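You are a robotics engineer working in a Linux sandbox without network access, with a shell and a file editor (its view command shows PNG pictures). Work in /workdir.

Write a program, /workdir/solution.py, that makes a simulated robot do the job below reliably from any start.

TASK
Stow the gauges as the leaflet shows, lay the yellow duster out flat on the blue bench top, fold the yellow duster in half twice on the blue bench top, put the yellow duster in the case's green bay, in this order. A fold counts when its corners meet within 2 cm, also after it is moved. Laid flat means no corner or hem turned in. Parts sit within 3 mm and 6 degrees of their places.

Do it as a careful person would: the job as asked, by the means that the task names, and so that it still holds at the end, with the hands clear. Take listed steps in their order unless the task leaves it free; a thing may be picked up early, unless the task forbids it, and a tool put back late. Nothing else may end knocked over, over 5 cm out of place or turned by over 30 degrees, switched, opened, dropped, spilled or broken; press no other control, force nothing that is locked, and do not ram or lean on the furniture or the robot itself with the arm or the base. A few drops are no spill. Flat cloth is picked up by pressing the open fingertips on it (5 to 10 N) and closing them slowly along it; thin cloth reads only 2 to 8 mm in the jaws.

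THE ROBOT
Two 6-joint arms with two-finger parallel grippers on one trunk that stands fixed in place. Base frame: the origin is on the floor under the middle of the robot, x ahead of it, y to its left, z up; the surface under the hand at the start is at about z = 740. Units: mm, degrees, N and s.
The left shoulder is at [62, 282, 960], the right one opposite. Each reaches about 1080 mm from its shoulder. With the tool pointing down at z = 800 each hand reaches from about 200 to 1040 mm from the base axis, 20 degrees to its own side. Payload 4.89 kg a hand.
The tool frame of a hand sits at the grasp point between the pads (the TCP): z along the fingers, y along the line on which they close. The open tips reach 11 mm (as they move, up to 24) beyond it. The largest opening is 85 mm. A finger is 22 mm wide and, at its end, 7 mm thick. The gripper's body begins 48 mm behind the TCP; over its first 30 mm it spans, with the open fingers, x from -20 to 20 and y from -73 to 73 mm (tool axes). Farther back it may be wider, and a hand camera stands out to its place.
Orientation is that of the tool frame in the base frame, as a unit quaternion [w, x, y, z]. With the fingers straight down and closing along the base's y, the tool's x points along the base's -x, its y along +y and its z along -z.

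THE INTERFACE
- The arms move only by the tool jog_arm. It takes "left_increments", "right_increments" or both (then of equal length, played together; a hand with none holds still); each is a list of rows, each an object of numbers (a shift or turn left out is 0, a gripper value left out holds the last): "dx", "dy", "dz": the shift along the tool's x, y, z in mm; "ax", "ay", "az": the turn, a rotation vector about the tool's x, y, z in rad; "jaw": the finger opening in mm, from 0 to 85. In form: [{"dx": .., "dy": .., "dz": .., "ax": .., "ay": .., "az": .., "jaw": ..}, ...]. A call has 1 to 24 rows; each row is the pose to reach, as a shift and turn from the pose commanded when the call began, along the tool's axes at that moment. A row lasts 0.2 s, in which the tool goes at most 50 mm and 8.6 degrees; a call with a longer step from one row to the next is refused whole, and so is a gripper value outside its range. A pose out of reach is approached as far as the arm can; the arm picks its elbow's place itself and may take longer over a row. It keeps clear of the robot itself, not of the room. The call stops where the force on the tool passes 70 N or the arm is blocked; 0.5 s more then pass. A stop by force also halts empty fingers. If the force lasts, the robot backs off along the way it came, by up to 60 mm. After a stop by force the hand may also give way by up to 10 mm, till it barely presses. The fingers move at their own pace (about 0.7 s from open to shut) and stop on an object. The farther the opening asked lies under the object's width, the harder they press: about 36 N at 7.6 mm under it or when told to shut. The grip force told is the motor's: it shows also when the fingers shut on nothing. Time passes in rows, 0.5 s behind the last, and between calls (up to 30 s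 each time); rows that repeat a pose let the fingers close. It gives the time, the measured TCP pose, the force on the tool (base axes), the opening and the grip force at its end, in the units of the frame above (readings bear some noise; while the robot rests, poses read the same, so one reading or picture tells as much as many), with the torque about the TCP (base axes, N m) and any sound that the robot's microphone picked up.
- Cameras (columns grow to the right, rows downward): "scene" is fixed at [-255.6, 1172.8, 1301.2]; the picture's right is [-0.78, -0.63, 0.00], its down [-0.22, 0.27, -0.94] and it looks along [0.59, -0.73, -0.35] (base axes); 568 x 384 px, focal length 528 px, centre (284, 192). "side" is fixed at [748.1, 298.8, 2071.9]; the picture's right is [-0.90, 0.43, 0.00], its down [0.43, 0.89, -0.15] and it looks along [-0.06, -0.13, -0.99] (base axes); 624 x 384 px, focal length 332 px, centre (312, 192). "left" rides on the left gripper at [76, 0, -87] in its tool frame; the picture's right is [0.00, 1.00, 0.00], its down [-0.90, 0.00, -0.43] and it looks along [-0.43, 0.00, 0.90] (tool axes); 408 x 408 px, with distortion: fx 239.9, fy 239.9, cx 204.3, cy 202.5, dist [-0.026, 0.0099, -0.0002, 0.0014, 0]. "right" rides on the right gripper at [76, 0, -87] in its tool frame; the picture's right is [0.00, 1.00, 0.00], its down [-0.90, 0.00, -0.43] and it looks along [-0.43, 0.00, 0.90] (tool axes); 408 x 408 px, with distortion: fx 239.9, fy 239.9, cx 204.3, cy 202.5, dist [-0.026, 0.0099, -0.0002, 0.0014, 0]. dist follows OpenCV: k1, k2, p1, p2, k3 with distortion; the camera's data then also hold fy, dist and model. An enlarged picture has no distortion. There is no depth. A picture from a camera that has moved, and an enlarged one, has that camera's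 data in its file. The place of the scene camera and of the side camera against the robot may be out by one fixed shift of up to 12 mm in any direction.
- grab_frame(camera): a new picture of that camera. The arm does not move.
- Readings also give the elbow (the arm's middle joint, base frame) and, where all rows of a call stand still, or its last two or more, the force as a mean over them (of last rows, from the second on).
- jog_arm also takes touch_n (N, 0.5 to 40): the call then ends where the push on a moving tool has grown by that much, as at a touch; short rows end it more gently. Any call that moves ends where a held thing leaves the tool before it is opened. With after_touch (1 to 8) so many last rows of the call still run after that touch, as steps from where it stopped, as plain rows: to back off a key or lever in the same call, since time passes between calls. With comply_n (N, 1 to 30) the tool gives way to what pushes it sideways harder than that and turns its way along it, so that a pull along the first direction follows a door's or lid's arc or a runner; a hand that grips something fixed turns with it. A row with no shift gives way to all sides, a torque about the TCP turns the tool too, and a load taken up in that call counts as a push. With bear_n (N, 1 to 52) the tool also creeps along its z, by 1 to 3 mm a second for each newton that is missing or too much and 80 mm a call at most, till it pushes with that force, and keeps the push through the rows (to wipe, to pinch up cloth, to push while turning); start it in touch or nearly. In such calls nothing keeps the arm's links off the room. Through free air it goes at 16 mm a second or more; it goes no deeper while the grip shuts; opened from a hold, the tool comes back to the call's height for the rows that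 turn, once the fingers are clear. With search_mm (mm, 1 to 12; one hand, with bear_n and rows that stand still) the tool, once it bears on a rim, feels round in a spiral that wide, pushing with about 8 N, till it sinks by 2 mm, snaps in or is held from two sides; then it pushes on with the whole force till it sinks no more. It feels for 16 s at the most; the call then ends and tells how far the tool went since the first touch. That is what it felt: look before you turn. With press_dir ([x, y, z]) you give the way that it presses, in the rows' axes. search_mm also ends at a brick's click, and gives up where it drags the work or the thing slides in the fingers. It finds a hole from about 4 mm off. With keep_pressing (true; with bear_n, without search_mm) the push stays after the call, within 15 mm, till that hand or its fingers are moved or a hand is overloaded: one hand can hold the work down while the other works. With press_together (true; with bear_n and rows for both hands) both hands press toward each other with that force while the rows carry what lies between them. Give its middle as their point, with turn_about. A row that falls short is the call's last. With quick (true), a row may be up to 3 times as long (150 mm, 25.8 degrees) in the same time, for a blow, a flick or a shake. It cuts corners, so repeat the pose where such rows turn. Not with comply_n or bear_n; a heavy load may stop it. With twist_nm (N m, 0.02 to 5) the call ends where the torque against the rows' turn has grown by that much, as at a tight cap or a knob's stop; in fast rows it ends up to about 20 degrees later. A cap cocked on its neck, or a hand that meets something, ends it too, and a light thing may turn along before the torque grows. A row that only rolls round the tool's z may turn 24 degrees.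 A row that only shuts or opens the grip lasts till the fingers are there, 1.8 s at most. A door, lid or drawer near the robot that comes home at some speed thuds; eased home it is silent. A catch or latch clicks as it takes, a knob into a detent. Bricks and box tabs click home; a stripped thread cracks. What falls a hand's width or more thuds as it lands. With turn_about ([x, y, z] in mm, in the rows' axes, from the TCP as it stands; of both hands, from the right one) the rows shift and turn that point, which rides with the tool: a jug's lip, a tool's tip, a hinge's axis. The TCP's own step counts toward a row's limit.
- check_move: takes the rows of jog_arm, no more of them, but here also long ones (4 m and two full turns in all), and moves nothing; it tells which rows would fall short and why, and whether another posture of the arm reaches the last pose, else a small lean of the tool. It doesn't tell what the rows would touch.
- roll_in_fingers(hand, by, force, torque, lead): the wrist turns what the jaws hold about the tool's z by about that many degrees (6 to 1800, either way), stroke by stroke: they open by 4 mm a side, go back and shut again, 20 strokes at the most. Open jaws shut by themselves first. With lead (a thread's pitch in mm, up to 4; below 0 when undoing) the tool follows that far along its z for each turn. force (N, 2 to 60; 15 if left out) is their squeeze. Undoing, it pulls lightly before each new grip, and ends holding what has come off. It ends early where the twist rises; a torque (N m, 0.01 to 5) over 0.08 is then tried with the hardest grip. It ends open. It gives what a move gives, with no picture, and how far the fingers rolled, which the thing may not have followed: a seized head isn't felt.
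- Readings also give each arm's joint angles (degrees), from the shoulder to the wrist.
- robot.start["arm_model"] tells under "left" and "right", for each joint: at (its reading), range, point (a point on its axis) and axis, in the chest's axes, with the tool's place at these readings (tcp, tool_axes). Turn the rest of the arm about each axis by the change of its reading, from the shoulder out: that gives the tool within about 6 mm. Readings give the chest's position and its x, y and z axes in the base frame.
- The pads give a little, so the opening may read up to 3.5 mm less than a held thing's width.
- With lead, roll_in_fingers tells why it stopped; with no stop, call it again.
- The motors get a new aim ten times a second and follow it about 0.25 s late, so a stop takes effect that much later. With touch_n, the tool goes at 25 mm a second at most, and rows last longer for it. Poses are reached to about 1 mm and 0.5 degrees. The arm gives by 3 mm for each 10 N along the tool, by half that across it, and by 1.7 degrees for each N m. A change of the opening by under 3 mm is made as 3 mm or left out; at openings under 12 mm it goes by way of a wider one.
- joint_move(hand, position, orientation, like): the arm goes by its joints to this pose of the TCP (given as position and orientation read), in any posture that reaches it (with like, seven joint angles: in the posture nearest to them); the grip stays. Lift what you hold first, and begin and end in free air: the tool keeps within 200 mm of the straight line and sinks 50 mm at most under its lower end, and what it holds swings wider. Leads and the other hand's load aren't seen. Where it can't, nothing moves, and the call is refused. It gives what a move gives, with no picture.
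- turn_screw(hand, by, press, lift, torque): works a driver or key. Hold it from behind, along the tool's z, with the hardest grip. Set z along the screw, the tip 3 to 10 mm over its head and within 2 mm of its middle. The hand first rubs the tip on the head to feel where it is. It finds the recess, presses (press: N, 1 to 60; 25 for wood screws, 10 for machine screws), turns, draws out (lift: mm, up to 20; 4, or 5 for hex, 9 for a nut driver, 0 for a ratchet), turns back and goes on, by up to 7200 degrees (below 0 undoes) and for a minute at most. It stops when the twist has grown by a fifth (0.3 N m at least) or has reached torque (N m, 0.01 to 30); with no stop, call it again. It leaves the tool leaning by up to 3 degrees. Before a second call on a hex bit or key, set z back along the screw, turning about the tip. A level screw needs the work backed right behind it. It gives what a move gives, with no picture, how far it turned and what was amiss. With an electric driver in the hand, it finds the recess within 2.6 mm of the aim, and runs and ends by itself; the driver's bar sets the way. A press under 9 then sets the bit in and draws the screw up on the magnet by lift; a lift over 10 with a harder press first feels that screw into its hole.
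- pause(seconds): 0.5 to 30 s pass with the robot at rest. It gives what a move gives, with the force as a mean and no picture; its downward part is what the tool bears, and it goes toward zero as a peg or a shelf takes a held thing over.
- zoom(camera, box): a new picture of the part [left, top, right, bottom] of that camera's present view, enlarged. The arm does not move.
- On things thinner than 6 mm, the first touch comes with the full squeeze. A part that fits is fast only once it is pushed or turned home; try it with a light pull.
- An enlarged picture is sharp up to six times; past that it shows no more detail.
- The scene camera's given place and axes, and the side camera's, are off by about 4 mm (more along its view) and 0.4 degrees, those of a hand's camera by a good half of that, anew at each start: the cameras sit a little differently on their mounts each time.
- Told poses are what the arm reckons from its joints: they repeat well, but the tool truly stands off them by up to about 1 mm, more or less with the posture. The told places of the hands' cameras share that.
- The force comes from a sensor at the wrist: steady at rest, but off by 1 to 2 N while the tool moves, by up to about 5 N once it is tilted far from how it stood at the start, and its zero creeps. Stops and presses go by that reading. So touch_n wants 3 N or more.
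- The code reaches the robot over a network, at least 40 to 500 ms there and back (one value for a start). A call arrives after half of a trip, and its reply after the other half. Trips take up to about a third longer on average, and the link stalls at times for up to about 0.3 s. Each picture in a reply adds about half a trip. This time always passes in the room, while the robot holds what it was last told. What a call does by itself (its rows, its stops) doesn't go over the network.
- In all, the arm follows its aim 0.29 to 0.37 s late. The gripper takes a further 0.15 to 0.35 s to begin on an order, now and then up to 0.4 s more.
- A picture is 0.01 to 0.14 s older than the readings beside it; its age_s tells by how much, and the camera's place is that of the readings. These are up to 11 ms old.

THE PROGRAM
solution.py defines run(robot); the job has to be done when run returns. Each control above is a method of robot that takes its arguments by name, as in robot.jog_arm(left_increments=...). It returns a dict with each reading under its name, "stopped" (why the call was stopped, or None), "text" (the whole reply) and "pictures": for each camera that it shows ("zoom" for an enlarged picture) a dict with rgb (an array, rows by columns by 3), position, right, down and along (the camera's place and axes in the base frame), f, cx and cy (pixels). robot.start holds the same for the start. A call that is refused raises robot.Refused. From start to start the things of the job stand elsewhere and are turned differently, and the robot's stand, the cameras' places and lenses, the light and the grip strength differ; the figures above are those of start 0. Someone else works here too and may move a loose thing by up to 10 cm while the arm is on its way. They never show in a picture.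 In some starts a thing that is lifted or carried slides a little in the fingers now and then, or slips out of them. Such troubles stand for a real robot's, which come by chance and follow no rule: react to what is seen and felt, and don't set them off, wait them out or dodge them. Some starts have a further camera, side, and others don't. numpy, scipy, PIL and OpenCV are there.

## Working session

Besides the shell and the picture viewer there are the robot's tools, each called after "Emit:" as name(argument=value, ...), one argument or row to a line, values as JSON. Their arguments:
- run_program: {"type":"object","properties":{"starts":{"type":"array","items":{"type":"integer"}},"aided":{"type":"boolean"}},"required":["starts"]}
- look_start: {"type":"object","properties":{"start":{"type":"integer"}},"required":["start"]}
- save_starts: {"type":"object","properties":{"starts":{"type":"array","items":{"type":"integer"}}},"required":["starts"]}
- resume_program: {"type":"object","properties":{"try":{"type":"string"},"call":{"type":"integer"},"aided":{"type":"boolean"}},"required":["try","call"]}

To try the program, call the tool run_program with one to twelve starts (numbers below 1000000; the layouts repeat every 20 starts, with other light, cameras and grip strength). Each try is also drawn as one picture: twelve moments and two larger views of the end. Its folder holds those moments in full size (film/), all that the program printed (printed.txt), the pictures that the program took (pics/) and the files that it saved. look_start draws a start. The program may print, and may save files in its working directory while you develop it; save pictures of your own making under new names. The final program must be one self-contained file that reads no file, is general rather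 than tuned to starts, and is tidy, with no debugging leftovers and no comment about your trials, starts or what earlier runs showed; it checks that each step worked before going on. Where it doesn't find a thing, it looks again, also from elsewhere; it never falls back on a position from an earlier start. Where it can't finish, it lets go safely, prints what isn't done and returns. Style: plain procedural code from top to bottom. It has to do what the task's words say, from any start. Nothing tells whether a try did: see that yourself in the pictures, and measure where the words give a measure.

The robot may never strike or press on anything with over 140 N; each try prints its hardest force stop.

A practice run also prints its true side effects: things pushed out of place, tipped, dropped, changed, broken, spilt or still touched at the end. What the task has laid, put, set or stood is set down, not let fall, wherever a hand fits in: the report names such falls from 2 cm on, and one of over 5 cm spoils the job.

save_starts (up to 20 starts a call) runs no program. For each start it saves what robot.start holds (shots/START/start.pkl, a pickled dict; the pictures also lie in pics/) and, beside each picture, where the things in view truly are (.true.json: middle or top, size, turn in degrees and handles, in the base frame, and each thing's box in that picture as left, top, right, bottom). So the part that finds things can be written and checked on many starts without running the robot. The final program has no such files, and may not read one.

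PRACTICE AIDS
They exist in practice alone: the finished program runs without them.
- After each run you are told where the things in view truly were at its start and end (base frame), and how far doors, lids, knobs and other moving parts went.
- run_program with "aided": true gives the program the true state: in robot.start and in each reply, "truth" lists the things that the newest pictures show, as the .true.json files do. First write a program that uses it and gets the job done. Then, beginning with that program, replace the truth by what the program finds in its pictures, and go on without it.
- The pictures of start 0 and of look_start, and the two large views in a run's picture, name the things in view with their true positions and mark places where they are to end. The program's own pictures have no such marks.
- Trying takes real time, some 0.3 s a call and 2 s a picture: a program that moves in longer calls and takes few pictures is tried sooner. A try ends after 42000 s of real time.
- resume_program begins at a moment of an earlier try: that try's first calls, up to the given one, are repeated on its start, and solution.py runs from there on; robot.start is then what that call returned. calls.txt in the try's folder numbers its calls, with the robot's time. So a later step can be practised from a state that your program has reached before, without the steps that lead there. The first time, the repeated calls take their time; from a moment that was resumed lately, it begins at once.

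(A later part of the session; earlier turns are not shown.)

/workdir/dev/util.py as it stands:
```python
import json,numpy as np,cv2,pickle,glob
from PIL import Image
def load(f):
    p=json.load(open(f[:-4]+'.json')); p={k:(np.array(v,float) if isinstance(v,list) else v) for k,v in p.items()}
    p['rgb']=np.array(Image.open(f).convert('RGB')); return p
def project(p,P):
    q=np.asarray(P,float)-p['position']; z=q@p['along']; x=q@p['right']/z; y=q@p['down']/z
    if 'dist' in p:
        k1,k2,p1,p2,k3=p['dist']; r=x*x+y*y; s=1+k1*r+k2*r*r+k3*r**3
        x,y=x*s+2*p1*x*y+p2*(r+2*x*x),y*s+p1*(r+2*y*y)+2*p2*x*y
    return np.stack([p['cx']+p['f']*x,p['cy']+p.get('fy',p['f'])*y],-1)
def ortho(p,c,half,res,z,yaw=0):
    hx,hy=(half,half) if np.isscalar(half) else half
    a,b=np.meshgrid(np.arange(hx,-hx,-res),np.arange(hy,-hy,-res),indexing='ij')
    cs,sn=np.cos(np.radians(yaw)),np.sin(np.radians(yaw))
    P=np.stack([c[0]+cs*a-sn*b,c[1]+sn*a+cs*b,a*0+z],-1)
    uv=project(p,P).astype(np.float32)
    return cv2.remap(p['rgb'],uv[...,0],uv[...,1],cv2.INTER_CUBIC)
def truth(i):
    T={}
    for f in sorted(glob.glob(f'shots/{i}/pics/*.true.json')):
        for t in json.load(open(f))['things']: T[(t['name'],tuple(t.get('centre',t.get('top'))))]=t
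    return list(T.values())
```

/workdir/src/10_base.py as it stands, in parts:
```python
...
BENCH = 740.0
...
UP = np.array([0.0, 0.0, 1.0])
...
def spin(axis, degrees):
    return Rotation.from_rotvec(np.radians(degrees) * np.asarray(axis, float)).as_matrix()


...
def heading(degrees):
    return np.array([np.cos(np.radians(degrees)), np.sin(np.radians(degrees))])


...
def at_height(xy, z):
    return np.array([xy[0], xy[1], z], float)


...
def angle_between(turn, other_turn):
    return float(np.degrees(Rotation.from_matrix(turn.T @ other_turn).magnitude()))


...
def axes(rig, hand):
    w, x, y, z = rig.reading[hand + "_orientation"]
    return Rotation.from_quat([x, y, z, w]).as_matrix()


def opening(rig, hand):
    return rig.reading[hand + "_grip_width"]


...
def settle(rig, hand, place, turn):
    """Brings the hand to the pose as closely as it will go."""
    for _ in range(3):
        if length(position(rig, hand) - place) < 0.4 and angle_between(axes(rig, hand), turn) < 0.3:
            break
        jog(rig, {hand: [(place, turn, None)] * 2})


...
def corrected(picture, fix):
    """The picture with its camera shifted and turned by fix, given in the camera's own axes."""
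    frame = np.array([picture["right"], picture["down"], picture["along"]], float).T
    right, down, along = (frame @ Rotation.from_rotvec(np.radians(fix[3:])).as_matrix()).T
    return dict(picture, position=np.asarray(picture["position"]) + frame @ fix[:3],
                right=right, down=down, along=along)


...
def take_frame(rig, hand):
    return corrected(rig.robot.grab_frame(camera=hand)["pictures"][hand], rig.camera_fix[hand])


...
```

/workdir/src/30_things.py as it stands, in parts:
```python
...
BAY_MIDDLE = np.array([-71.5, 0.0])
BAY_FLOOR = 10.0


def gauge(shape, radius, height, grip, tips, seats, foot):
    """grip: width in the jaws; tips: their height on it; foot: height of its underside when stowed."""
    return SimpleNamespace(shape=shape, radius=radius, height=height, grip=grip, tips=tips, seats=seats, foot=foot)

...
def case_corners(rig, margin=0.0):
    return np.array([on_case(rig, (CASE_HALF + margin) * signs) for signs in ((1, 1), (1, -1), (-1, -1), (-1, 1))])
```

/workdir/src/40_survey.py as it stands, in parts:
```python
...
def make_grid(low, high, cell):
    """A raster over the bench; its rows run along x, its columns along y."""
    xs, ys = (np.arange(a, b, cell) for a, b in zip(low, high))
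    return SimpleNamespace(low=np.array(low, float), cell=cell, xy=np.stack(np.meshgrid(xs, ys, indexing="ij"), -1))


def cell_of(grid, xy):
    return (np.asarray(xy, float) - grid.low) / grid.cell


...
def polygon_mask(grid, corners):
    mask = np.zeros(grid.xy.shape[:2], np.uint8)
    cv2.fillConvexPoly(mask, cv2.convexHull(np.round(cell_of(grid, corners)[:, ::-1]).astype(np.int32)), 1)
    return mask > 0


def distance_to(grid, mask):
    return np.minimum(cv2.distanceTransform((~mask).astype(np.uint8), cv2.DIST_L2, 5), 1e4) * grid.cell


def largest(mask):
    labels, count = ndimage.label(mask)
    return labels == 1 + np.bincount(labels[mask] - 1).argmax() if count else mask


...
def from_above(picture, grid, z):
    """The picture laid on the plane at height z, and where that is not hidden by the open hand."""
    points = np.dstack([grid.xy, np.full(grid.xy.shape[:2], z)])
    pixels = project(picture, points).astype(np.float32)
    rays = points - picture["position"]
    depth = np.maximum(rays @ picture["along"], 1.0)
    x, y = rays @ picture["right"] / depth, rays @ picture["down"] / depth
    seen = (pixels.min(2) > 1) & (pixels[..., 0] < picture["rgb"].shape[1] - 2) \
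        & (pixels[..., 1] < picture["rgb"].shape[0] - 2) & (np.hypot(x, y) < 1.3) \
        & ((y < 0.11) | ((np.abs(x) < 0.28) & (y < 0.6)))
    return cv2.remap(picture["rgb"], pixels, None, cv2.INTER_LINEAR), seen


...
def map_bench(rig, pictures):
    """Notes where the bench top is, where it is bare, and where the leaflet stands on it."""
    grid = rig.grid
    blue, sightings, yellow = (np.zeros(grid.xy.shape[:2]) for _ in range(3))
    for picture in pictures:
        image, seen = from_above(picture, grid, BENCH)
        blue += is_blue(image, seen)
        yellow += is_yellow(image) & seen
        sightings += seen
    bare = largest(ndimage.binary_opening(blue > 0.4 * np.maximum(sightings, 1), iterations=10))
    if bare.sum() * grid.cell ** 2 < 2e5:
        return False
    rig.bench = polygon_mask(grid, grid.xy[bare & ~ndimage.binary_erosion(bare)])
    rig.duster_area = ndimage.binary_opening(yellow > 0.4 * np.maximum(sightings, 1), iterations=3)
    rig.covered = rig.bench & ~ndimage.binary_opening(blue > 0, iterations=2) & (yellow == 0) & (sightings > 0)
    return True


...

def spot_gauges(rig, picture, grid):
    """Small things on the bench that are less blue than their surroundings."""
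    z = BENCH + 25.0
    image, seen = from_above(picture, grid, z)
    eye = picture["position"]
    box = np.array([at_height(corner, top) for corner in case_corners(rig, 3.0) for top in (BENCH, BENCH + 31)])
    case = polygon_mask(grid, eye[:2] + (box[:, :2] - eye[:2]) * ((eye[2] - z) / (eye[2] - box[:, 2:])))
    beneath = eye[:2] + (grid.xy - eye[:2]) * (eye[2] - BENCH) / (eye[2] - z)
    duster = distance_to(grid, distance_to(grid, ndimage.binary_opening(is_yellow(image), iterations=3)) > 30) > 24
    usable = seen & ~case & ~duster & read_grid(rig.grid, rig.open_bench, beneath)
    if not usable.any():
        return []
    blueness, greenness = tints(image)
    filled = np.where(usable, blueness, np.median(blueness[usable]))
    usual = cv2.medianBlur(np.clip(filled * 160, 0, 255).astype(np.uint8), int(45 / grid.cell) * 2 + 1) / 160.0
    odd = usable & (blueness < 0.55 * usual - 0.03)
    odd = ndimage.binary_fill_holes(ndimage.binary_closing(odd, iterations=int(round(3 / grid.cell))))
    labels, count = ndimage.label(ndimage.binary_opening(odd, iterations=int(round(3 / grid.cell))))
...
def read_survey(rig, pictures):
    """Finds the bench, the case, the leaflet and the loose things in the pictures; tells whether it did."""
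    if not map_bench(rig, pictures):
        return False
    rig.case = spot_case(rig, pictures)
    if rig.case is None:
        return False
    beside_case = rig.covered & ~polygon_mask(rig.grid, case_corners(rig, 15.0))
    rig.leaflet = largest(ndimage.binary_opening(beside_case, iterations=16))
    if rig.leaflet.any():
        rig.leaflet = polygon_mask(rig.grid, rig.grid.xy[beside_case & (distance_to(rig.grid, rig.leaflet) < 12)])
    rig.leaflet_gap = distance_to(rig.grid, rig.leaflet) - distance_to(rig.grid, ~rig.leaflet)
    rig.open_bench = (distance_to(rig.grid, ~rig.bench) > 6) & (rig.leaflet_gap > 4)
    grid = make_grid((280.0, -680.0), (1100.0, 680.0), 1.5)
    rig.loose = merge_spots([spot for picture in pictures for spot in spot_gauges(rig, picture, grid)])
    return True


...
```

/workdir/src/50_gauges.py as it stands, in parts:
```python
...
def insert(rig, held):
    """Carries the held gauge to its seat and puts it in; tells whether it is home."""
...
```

View /workdir/v/a.png

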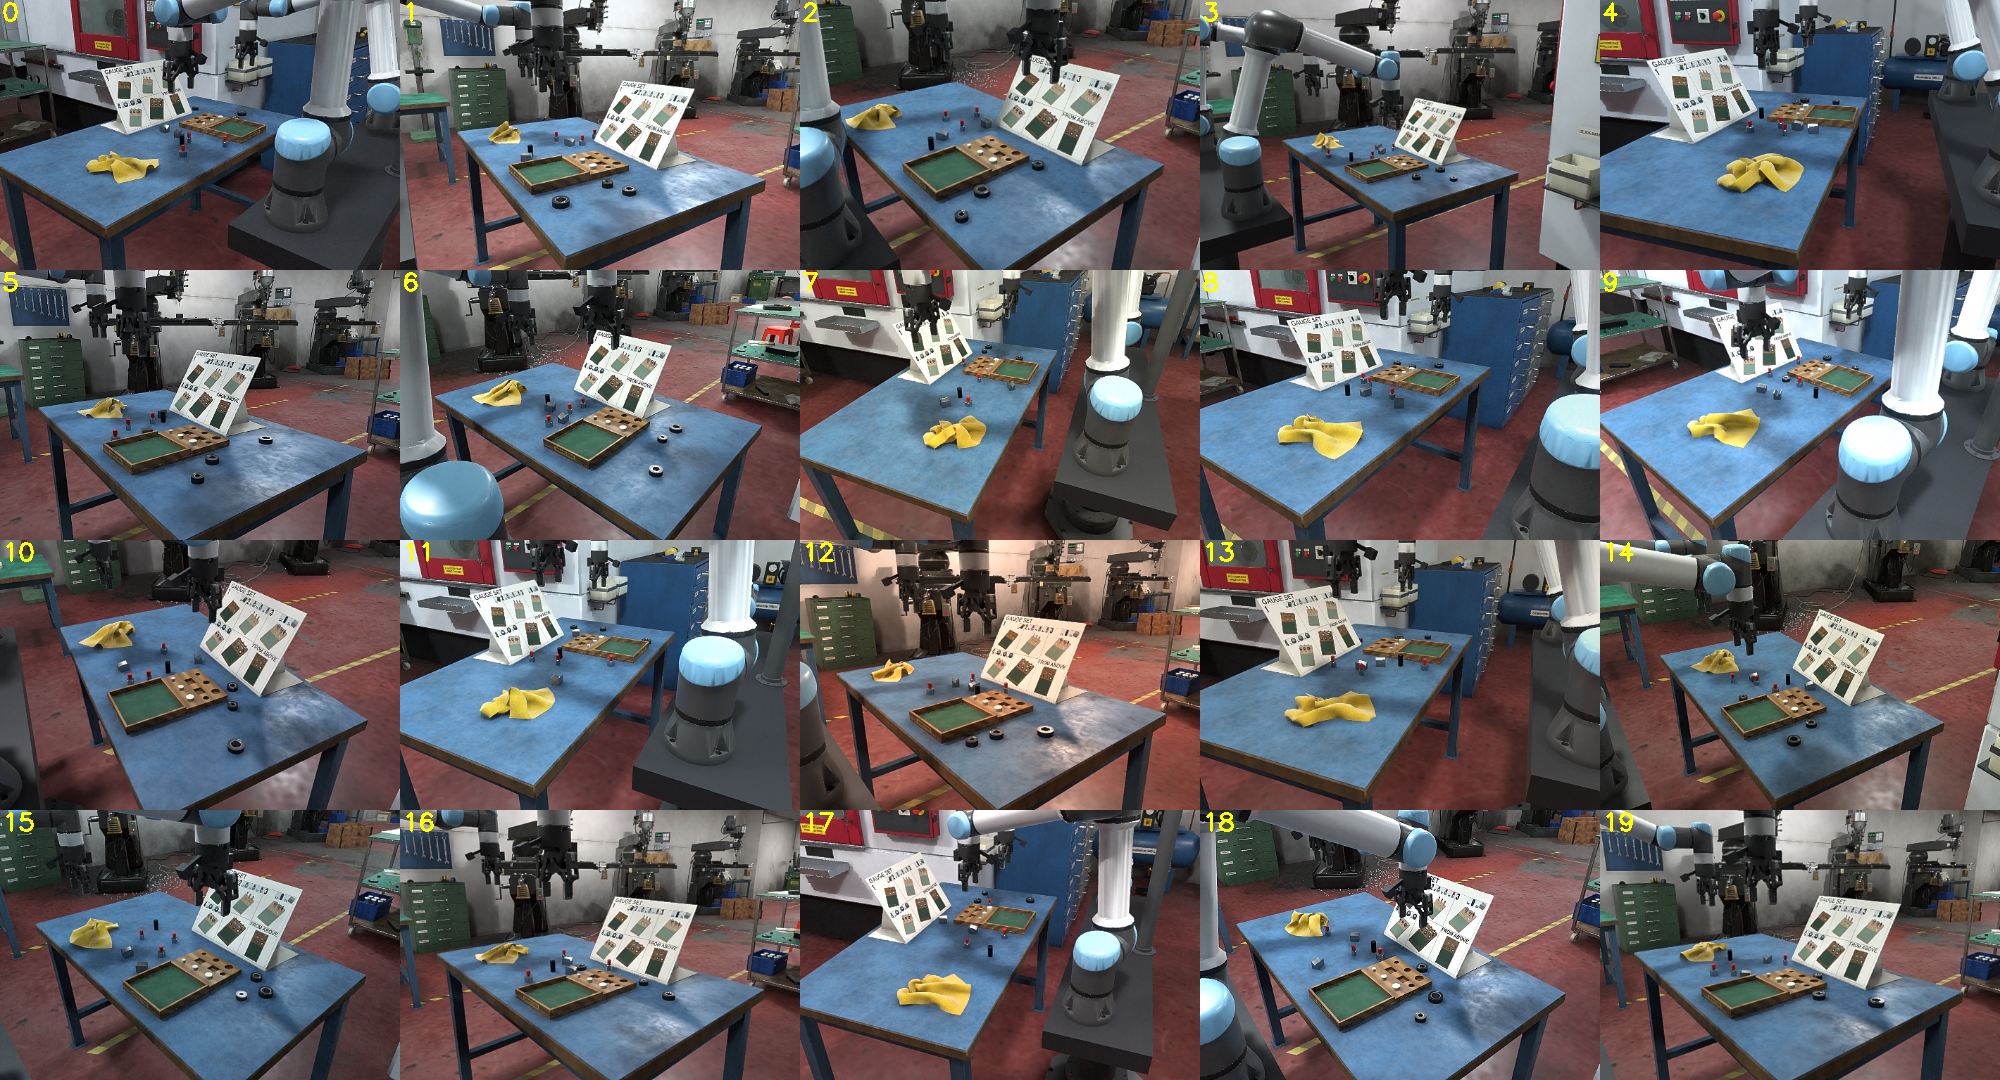

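```bash
cd /workdir && grep -v "mount\|settle" runs/008_start56/log.txt | cut -c1-150 | grep -n "grip\|identify\|held small ring" | head -70; python3 - <<'E'
import pickle,glob
f=sorted(glob.glob('runs/005_start*/data.pkl')); print(f)
d=pickle.load(open(f[0],'rb')); print(type(d), list(d)[:10] if isinstance(d,dict) else len(d))
E
cat dev/collect.py | head -40; cat dev/t4.py
```

```text
5:[23 35s] identify [895.91 168.61] 0.86 small plug [897.47 168.2    0.  ]
6:[23 35s] grip small plug left 0.0 0.0 15.0 31.84
8:[35 58s] identify [709.85 114.77] 0.85 small plug [711.01 114.48   0.  ]
9:[35 58s] grip small plug right 0.0 0.0 15.0 36.66
16:[53 98s] identify [934.82 -73.22] 0.84 middle plug [944.58 -72.15   0.  ]
17:[53 98s] grip middle plug right 0.0 -24.0 15.0 23.78
19:[64 115s] identify [716.95 -10.5 ] 0.88 middle plug [716.96 -10.73   0.  ]
20:[64 115s] grip middle plug right 0.0 0.0 15.0 39.3
26:[119 190s] identify [643.37  22.59] 0.87 large plug [643.29  22.44   0.  ]
27:[119 190s] grip large plug right 0.0 0.0 15.0 70.44
34:[138 221s] identify [866.9   97.09] 0.85 vee block [862.37  96.   114.38]
35:[138 221s] grip vee block left -65.62 0.0 28.0 43.02
37:[155 261s] identify [968.81  92.96] 0.44 vee block [973.07  82.95  87.13]
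38:[158 269s] identify [773.6  58. ] 0.88 cylinder square [767.9   57.72   0.  ]
39:[158 269s] grip cylinder square right 30.0 0.0 19.6 8.18
45:[173 295s] identify [799.81  79.91] 0.84 vee block [795.99  78.69 129.38]
46:[173 295s] grip vee block right -50.62 0.0 28.0 44.24
52:[192 331s] identify [866.4  10.9] 0.9 large ring [866.7   11.06   0.  ]
53:[195 341s] identify [808.36 -13.25] 0.86 vee block [803.37 -13.51 102.09]
54:[195 341s] grip vee block right -77.91 0.0 28.0 18.07
61:[213 386s] identify [866.06  11.02] 0.9 large ring [866.38  11.29   0.  ]
62:[213 386s] grip large ring left 0.0 -12.0 46.0 40.16
64:[227 413s] identify [841.97  -5.13] 0.51 small ring [856.28  -5.53   0.  ]
65:[232 420s] identify [ 922.77 -262.79] 0.9 small ring [ 928.62 -263.41    0.  ]
66:[232 420s] grip small ring right 0.0 0.0 34.0 34.63
67:[236 426s] held small ring w 33.8 [0.17 0.14 0.   0.  ] 0.76 [0.82] free [-0.22  0.1   0.58 -0.13] 0.85
68:[239 430s] held small ring w 24.7 [ 8.15  2.08 -0.   -0.  ] 0.25 [0.19] free [ 6.89  2.32  1.36 -5.52] 0.26
72:[255 449s] identify [ 897.58 -391.3 ] 0.93 middle ring [ 898.02 -391.24    0.  ]
73:[255 449s] grip middle ring right 0.0 0.0 40.0 89.99
79:[272 474s] identify [862.84  -6.08] 0.92 large ring [863.22  -5.99   0.  ]
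80:[272 474s] grip large ring left 0.0 -12.0 46.0 20.55
82:[287 507s] identify [839.52  -9.76] 0.55 middle ring [853.97 -11.26   0.  ]
83:[289 509s] identify [858.16 -10.43] 0.92 large ring [858.58 -10.54   0.  ]
84:[289 509s] grip large ring left 0.0 -12.0 46.0 16.05
86:[302 539s] identify [785.8   -0.47] 0.92 large ring [786.12  -0.48   0.  ]
87:[302 539s] grip large ring right 0.0 0.0 46.0 26.58
['runs/005_start20/data.pkl', 'runs/005_start21/data.pkl', 'runs/005_start22/data.pkl', 'runs/005_start27/data.pkl', 'runs/005_start29/data.pkl', 'runs/005_start36/data.pkl']
<class 'dict'> ['survey', 'case', 'parts', 'cloth', 'truth']
import json, time
def run(robot):
    rig=SimpleNamespace(robot=robot,reading=robot.start,camera_fix={h:np.zeros(6) for h in HANDS})
    T={}
    def note(r):
        for t in r.get('truth') or []: T[(t['name'],tuple(t.get('centre',t.get('top'))))]=t
    note(robot.start)
    out={'survey':[],'case':[],'parts':[],'cloth':[]}
    R=downward(0,10)
    for (l,r) in (((470,450),(470,-130)),((740,450),(740,-130)),((740,130),(740,-430)),((470,130),(470,-430))):
        follow(rig,{'left':[(at_height(l,1160)-R@CAMERA_AT,R,85)],'right':[(at_height(r,1160)-R@CAMERA_AT,R,85)]})
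        for h in HANDS:
            rep=robot.grab_frame(camera=h); note(rep); out['survey'].append(rep['pictures'][h])
    case=[t for t in T.values() if t['name']=='wooden case'][0]
    cloth=[t for t in T.values() if t['name']=='yellow duster'][0]
    C=np.array(case['centre'])+[100,0,5]
    D=np.array(cloth['centre'])
    follow(rig,{'left':[(at_height(D,1020),downward(),85)],'right':[(at_height(C,1020),downward(),85)]})
    out['cloth'].append(take_closeup(rig,'left',D,190))
    for yaw in (-75,0,75):
        move(rig,'right',at_height(C,930),downward(yaw))
        out['case'].append(take_closeup(rig,'right',C,125))
    parts=sorted([t for t in T.values() if any(k in t['name'] for k in('ring','plug','vee','cyl'))],key=lambda t:t['centre'][1])
    for t in parts:
        P=np.array(t['centre']); h='right' if length(P[:2]-ARM_BASE['right'])<880 and P[1]<150 else 'left'
        if h=='left' and length(P[:2]-ARM_BASE['left'])>890: continue
        o='left' if h=='right' else 'right'
        follow(rig,{o:[(np.array([520,450 if o=='left' else -450,1020.]),downward(),85)],h:[(at_height(P,880),downward(),85)]})
        out['parts'].append((t,take_closeup(rig,h,P,70)))
    out['truth']=list(T.values())
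    import pickle; pickle.dump(out,open('data.pkl','wb'))
import sys; sys.path.insert(0,'dev')
from util import *; from sheet import sheet
exec(open('src/10_base.py').read()+open('src/20_fit.py').read())
np.set_printoptions(precision=2,suppress=True,linewidth=160)
def draw(p,o,s=1):
    im=cv2.resize(p['rgb'],None,fx=s,fy=s,interpolation=cv2.INTER_CUBIC)
    for u,v in project(p,o[:,:3]): cv2.circle(im,(int((u+.5)*s),int((v+.5)*s)),1,(0,255,0),-1)
    return im
fs=sorted(glob.glob('runs/004_start4/pics/*zoom.png'))
fix=np.array([2.11,.95,-.5,-.1,-.11,.15])
P=[corrected(load(f),fix) for f in fs]
def A(r,z,cnt=40,middle=0,half=180): return arc(r,z,(0,0),middle,half,spacing=np.radians(2*half)*r/(cnt+.5))
def L(a,b,n=8): return line(a,b,length(np.subtract(a,b))/(n+.5))
def F(r,a,b,view): return np.vstack([L(at_height(r*heading(view+s),a),at_height(r*heading(view+s),b),5) for s in (-88,88)])
def ring(q,view,ob): return np.vstack([A(q[0],q[3]),A(q[1],16),A(q[2],q[4])]+([A(q[0],0.3,15,view,60)] if ob else []))
def plug(q,view,ob): return np.vstack([A(q[0],44,25),A(q[1],q[2],15,view+180,90),A(q[3],q[4],20,view,110 if q[3]>10 else 90)]+([F(q[1],q[4]+2,q[2],view),A(q[1],q[4],10,view,80),F(q[3],2,q[4],view)] if ob else []))
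def cyl(q,view,ob): return np.vstack([A(q[0],46),A(q[1],q[2],15,view+180,80)]+([F(q[1],2,44,view)] if ob else []))
def vee(q,view,ob):
    o=[]
    for s in (1,-1):
        o+=[L((-q[0],s*q[1],30),(q[0],s*q[1],30)),L((-q[0],s*q[2],30),(q[0],s*q[2],30)),L((-q[0],s*q[3],q[4]),(q[0],s*q[3],q[4]))]
        o+=[L((e*q[0],s*q[3],q[4]),(e*q[0],s*q[2],30),5) for e in (1,-1)]
    return np.vstack(o)
items=[(ring,[750,-312,0],[20,12.5,10,15.5,15]),(ring,[733,-388,0],[23,15.5,13,15.5,15]),(ring,[580,-391,0],[17,9.5,7,15.5,15]),(vee,[648,4,168],[18,14,11.6,.5,19]),(vee,[584,21,-154],[18,14,11.6,.5,19]),
(plug,[713,3,0],[6.2,7.5,42.5,11.7,22]),(plug,[804,79,0],[6.2,7.5,42.5,14.7,22]),(plug,[671,78,0],[6.2,7.5,42.5,8.7,22]),(cyl,[830,-87,0],[9,9.8,45])]
ims=[]
for k,(m,pose,q) in enumerate(items):
    pics=P[4+2*k:6+2*k]; pose=np.array(pose,float)
    def views(x): return [(p,placed(m(x[3:],bearing(p['position'][:2]-pose[:2])-pose[2],i),x[:3] if m is vee else [*x[:2],0])) for i,p in enumerate(pics)]
    p=pics[1]
    s,ps=search(p,edge_field(p,2),lambda x:placed(m(q,180-x[2],1),x),pose,4,.25,pose[2]+(np.arange(-2,2.1,.5) if m is vee else np.zeros(1)))
    x,sh=refine(pics,views,np.r_[ps,q],(7,5,3,2))
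    print(m.__name__,pose,x,round(sh,2))
    ims+=[draw(p,o) for p,o in views(x)]
sheet(ims,'v/a.png',6,300)
```

```bash
cd /workdir && cp -r src dev/src_051 && python3 - <<'E'
import re
p='src/30_things.py'; s=open(p).read()
s=s.replace('''BAY_FLOOR = 10.0
''','''BAY_FLOOR = 10.0
LEAFLET_HALF = 210.0
LEAFLET_DEPTH = 195.0
LEAFLET_HEIGHT = 265.0
LEAFLET_LEAN = 0.5
''')
s=s.rstrip('\n')+'''


def leaflet_corners(rig, margin):
    """The corners of the leaflet's stand and of its upper edge; its pose is the middle of its lower edge."""
    top = LEAFLET_LEAN * LEAFLET_HEIGHT
    section = ((-margin / 2, 0.0), (LEAFLET_DEPTH + margin, 0.0), (top - margin, LEAFLET_HEIGHT + margin))
    corners = np.array([(x, side * (LEAFLET_HALF + margin), z) for x, z in section for side in (-1, 1)])
    return corners @ spin(UP, rig.leaflet[2]).T + at_height(rig.leaflet, BENCH)


def leaflet_gaps(rig, points):
    """How far each of the points is from the leaflet."""
    x, y, z = np.moveaxis((points - at_height(rig.leaflet, BENCH)) @ spin(UP, rig.leaflet[2]), -1, 0)
    return np.max([0.9 * (LEAFLET_LEAN * z - x), x - LEAFLET_DEPTH, np.abs(y) - LEAFLET_HALF, z - LEAFLET_HEIGHT], axis=0)


'''
open(p,'w').write(s)

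p='src/10_base.py'; s=open(p).read()
s=s.replace('''    return corrected(rig.robot.grab_frame(camera=hand)["pictures"][hand], rig.camera_fix[hand])
''','''    picture = corrected(rig.robot.grab_frame(camera=hand)["pictures"][hand], rig.camera_fix[hand])
    return dict(picture, shut=opening(rig, hand) < 70)
''')
s=s.replace("< 0.4 and angle_between(axes(rig, hand), turn) < 0.3","< 0.6 and angle_between(axes(rig, hand), turn) < 0.5")
open(p,'w').write(s)

p='src/40_survey.py'; s=open(p).read()
s=s.replace('''and where that is not hidden by the open hand."""''','''and where that is not hidden by the hand."""''')
s=s.replace('''    seen = (pixels.min(2) > 1) & (pixels[..., 0] < picture["rgb"].shape[1] - 2) \\
        & (pixels[..., 1] < picture["rgb"].shape[0] - 2) & (np.hypot(x, y) < 1.3) \\
        & ((y < 0.11) | ((np.abs(x) < 0.28) & (y < 0.6)))
''','''    free = y < -0.08 if picture.get("shut") else (y < 0.11) | ((np.abs(x) < 0.28) & (y < 0.6))
    seen = free & (pixels.min(2) > 1) & (pixels.max(2) < picture["rgb"].shape[0] - 2) & (np.hypot(x, y) < 1.3)
''')
s=s.replace('''"""Notes where the bench top is, where it is bare, and where the leaflet stands on it."""''','''"""Notes where the bench top is, and where the duster and other things cover it."""''')
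s=s.replace('''def spot_gauges(rig, picture, grid):''','''def spot_leaflet(rig):
    """The leaflet's pose (x, y, yaw), from the bench that it covers, or None."""
    grid = rig.grid
    covered = rig.covered & ~polygon_mask(grid, case_corners(rig, 8.0))
    board = largest(ndimage.binary_opening(covered, iterations=16))
    if board.sum() * grid.cell ** 2 < 30000:
        return None
    points = grid.xy[ndimage.binary_opening(covered, np.ones((12, 12))) & (distance_to(grid, board) < 35)]
    depths = {yaw: points @ heading(yaw) for yaw in np.arange(-35.0, 35.1, 0.5)}
    yaw = min(depths, key=lambda yaw: np.percentile(depths[yaw], 12.0) - np.percentile(depths[yaw], 1.5))
    front = 2.0 * np.percentile(depths[yaw], 4.0) - np.percentile(depths[yaw], 8.0)
    across = points[np.abs(depths[yaw] - front - 20.0) < 10] @ heading(yaw + 90.0)
    return np.r_[front * heading(yaw) + np.percentile(across, [3.0, 97.0]).mean() * heading(yaw + 90.0), yaw]


def silhouette(picture, grid, z, corners):
    """Where a solid with these corners shows in the picture laid on the plane at height z."""
    eye = picture["position"]
    scale = (eye[2] - z) / np.maximum(eye[2] - corners[:, 2:], 10.0)
    return polygon_mask(grid, eye[:2] + (corners[:, :2] - eye[:2]) * scale)


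def spot_gauges(rig, picture, grid):''')
s=s.replace('''    case = polygon_mask(grid, eye[:2] + (box[:, :2] - eye[:2]) * ((eye[2] - z) / (eye[2] - box[:, 2:])))
''','''    hidden = silhouette(picture, grid, z, box) | silhouette(picture, grid, z, leaflet_corners(rig, 8.0))
''')
s=s.replace("usable = seen & ~case & ~duster","usable = seen & ~hidden & ~duster")
s=s.replace('''    beside_case = rig.covered & ~polygon_mask(rig.grid, case_corners(rig, 15.0))
    rig.leaflet = largest(ndimage.binary_opening(beside_case, iterations=16))
    if rig.leaflet.any():
        rig.leaflet = polygon_mask(rig.grid, rig.grid.xy[beside_case & (distance_to(rig.grid, rig.leaflet) < 12)])
    rig.leaflet_gap = distance_to(rig.grid, rig.leaflet) - distance_to(rig.grid, ~rig.leaflet)
    rig.open_bench = (distance_to(rig.grid, ~rig.bench) > 6) & (rig.leaflet_gap > 4)
''','''    rig.leaflet = spot_leaflet(rig)
    if rig.leaflet is None:
        return False
    rig.open_bench = distance_to(rig.grid, ~rig.bench) > 6
''')
open(p,'w').write(s)
E
cat > dev/t10.py <<'E'
import sys,pickle,glob,json; sys.path.insert(0,'dev')
from util import *
for f in sorted(glob.glob('src/[1-4]*.py')): exec(open(f).read())
np.set_printoptions(precision=1,suppress=True,linewidth=200)
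def note(*a): pass
def truth(s):
    T={}
    for f in glob.glob(f'shots/{s%20}/pics/*.true.json'):
        d=json.load(open(f)); d=d if isinstance(d,list) else d.get('things',d)
        for t in d: T[(t['name'],tuple(t.get('centre',t.get('top'))))]=t
    return list(T.values())
sets=[]
for f in sorted(glob.glob('runs/005_start*/data.pkl')):
    d=pickle.load(open(f,'rb')); sets.append((f,d['survey'],d['truth']))
for r in sorted(glob.glob(sys.argv[1] if len(sys.argv)>1 else 'runs/008_start*')):
    fs=[f for f in sorted(glob.glob(r+'/pics/0*_*.png')) if f.endswith(('left.png','right.png')) and '000_' not in f][:8]
    sets.append((r,[load(f) for f in fs],truth(int(r.split('start')[1]))))
for name,pics,T in sets:
    rig=SimpleNamespace(grid=make_grid((200.,-800.),(1300.,800.),2.5))
    ok=read_survey(rig,pics)
    L=[t for t in T if t['name']=='leaflet']; tl=None
    if L: tl=np.r_[np.array(L[0]['centre'][:2])-96.5*heading(L[0]['yaw']+90),L[0]['yaw']+90]
    G=np.array([t['centre'][:2] for t in T if any(k in t['name'] for k in('ring','plug','vee','cyl'))])
    S=np.array([s.xy for s in rig.loose]); D=np.linalg.norm(G[:,None]-S[None],axis=2)
    B=[t for t in T if 'bench' in t['name']][0]
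    print(name,ok,rig.leaflet,tl,'missed',G[D.min(1)>20].tolist(),'false',S[D.min(0)>20].round().tolist(),'front',rig.grid.xy[rig.bench][:,0].min()-(B['top'][0]-346))
E
python3 dev/t10.py
```

```text
runs/005_start20/data.pkl True [935. -10.   0.] [927.6  -8.6  -2. ] missed [[951.0, -281.0]] false [[785.0, 441.0]] front -4.0
runs/005_start21/data.pkl True [ 875.  -131.2    0. ] [ 874.6 -156.6   -2. ] missed [] false [] front -4.0
runs/005_start22/data.pkl True [ 787.5 -286.2    0. ] [ 784.5 -287.7    1. ] missed [] false [[542.0, 304.0], [403.0, 340.0], [364.0, 233.0]] front -4.0
runs/005_start27/data.pkl True [817.5 -71.6  -2.5] [816.6 -74.6  -2. ] missed [] false [[487.0, 474.0]] front -11.5
runs/005_start29/data.pkl True [ 833.9 -138.2   -1.5] [ 831.5 -139.3   -1. ] missed [] false [[714.0, 392.0], [587.0, 381.0]] front -6.5Traceback (most recent call last):
  File "/workdir/dev/t10.py", line 24, in <module>
    S=np.array([s.xy for s in rig.loose]); D=np.linalg.norm(G[:,None]-S[None],axis=2)
                              ^^^^^^^^^
AttributeError: 'types.SimpleNamespace' object has no attribute 'loose'
```

```bash
cd /workdir && python3 - <<'E'
s=open('dev/t10.py').read()
s=s.replace("for name,pics,T in sets:","ims=[]\nfor name,pics,T in sets:")
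s=s.replace("    L=[t","""    im=np.dstack([rig.bench*120,rig.covered*255,rig.duster_area*255]).astype(np.uint8)
    if ok:
        for q in leaflet_corners(rig,0)[:4]: cv2.circle(im,tuple(int(v) for v in cell_of(rig.grid,q[:2])[::-1]),4,(0,0,255),-1)
        for q in rig.loose: cv2.circle(im,tuple(int(v) for v in cell_of(rig.grid,q.xy)[::-1]),9,(255,255,255),1)
    ims.append(cv2.resize(im[::-1,::-1],None,fx=.7,fy=.7,interpolation=cv2.INTER_AREA))
    if not ok: print(name,'FAIL'); continue
    L=[t""")
s+="""
ims+=[ims[0]*0]*(-len(ims)%4); cv2.imwrite('v/a.png',np.vstack([np.hstack(ims[i:i+4]) for i in range(0,len(ims),4)]))
"""
open('dev/t10.py','w').write(s)
E
python3 dev/t10.py | tail -9
```

```text
runs/005_start36/data.pkl FAIL
runs/008_start40 True [930.8  -8.2  -1.5] None missed [] false [[782.0, 441.0]] front -1.5
runs/008_start41 True [ 878.3 -156.4   -3. ] None missed [] false [] front -6.5
runs/008_start42 True [ 787.5 -287.7    0.5] [ 784.5 -287.7    1. ] missed [] false [[546.0, 301.0], [405.0, 339.0], [366.0, 230.0]] front -4.0
runs/008_start43 True [ 977.5 -121.9    0. ] None missed [[652.0, -16.0]] false [[747.0, 395.0]] front -4.0
runs/008_start47 True [822.5 -75.7  -1.5] [816.6 -74.6  -2. ] missed [[664.0, 265.0]] false [[489.0, 470.0], [620.0, 429.0]] front -4.0
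runs/008_start49 True [ 840.  -137.5    0. ] None missed [] false [[715.0, 395.0]] front -6.5
runs/008_start51 True [832.5 -47.5   0. ] [830.6 -46.4   2. ] missed [] false [[561.0, 452.0]] front -6.5
runs/008_start56 True [ 988.2 -109.8    1. ] None missed [[643.0, 22.0]] false [[493.0, -297.0]] front -19.0
```

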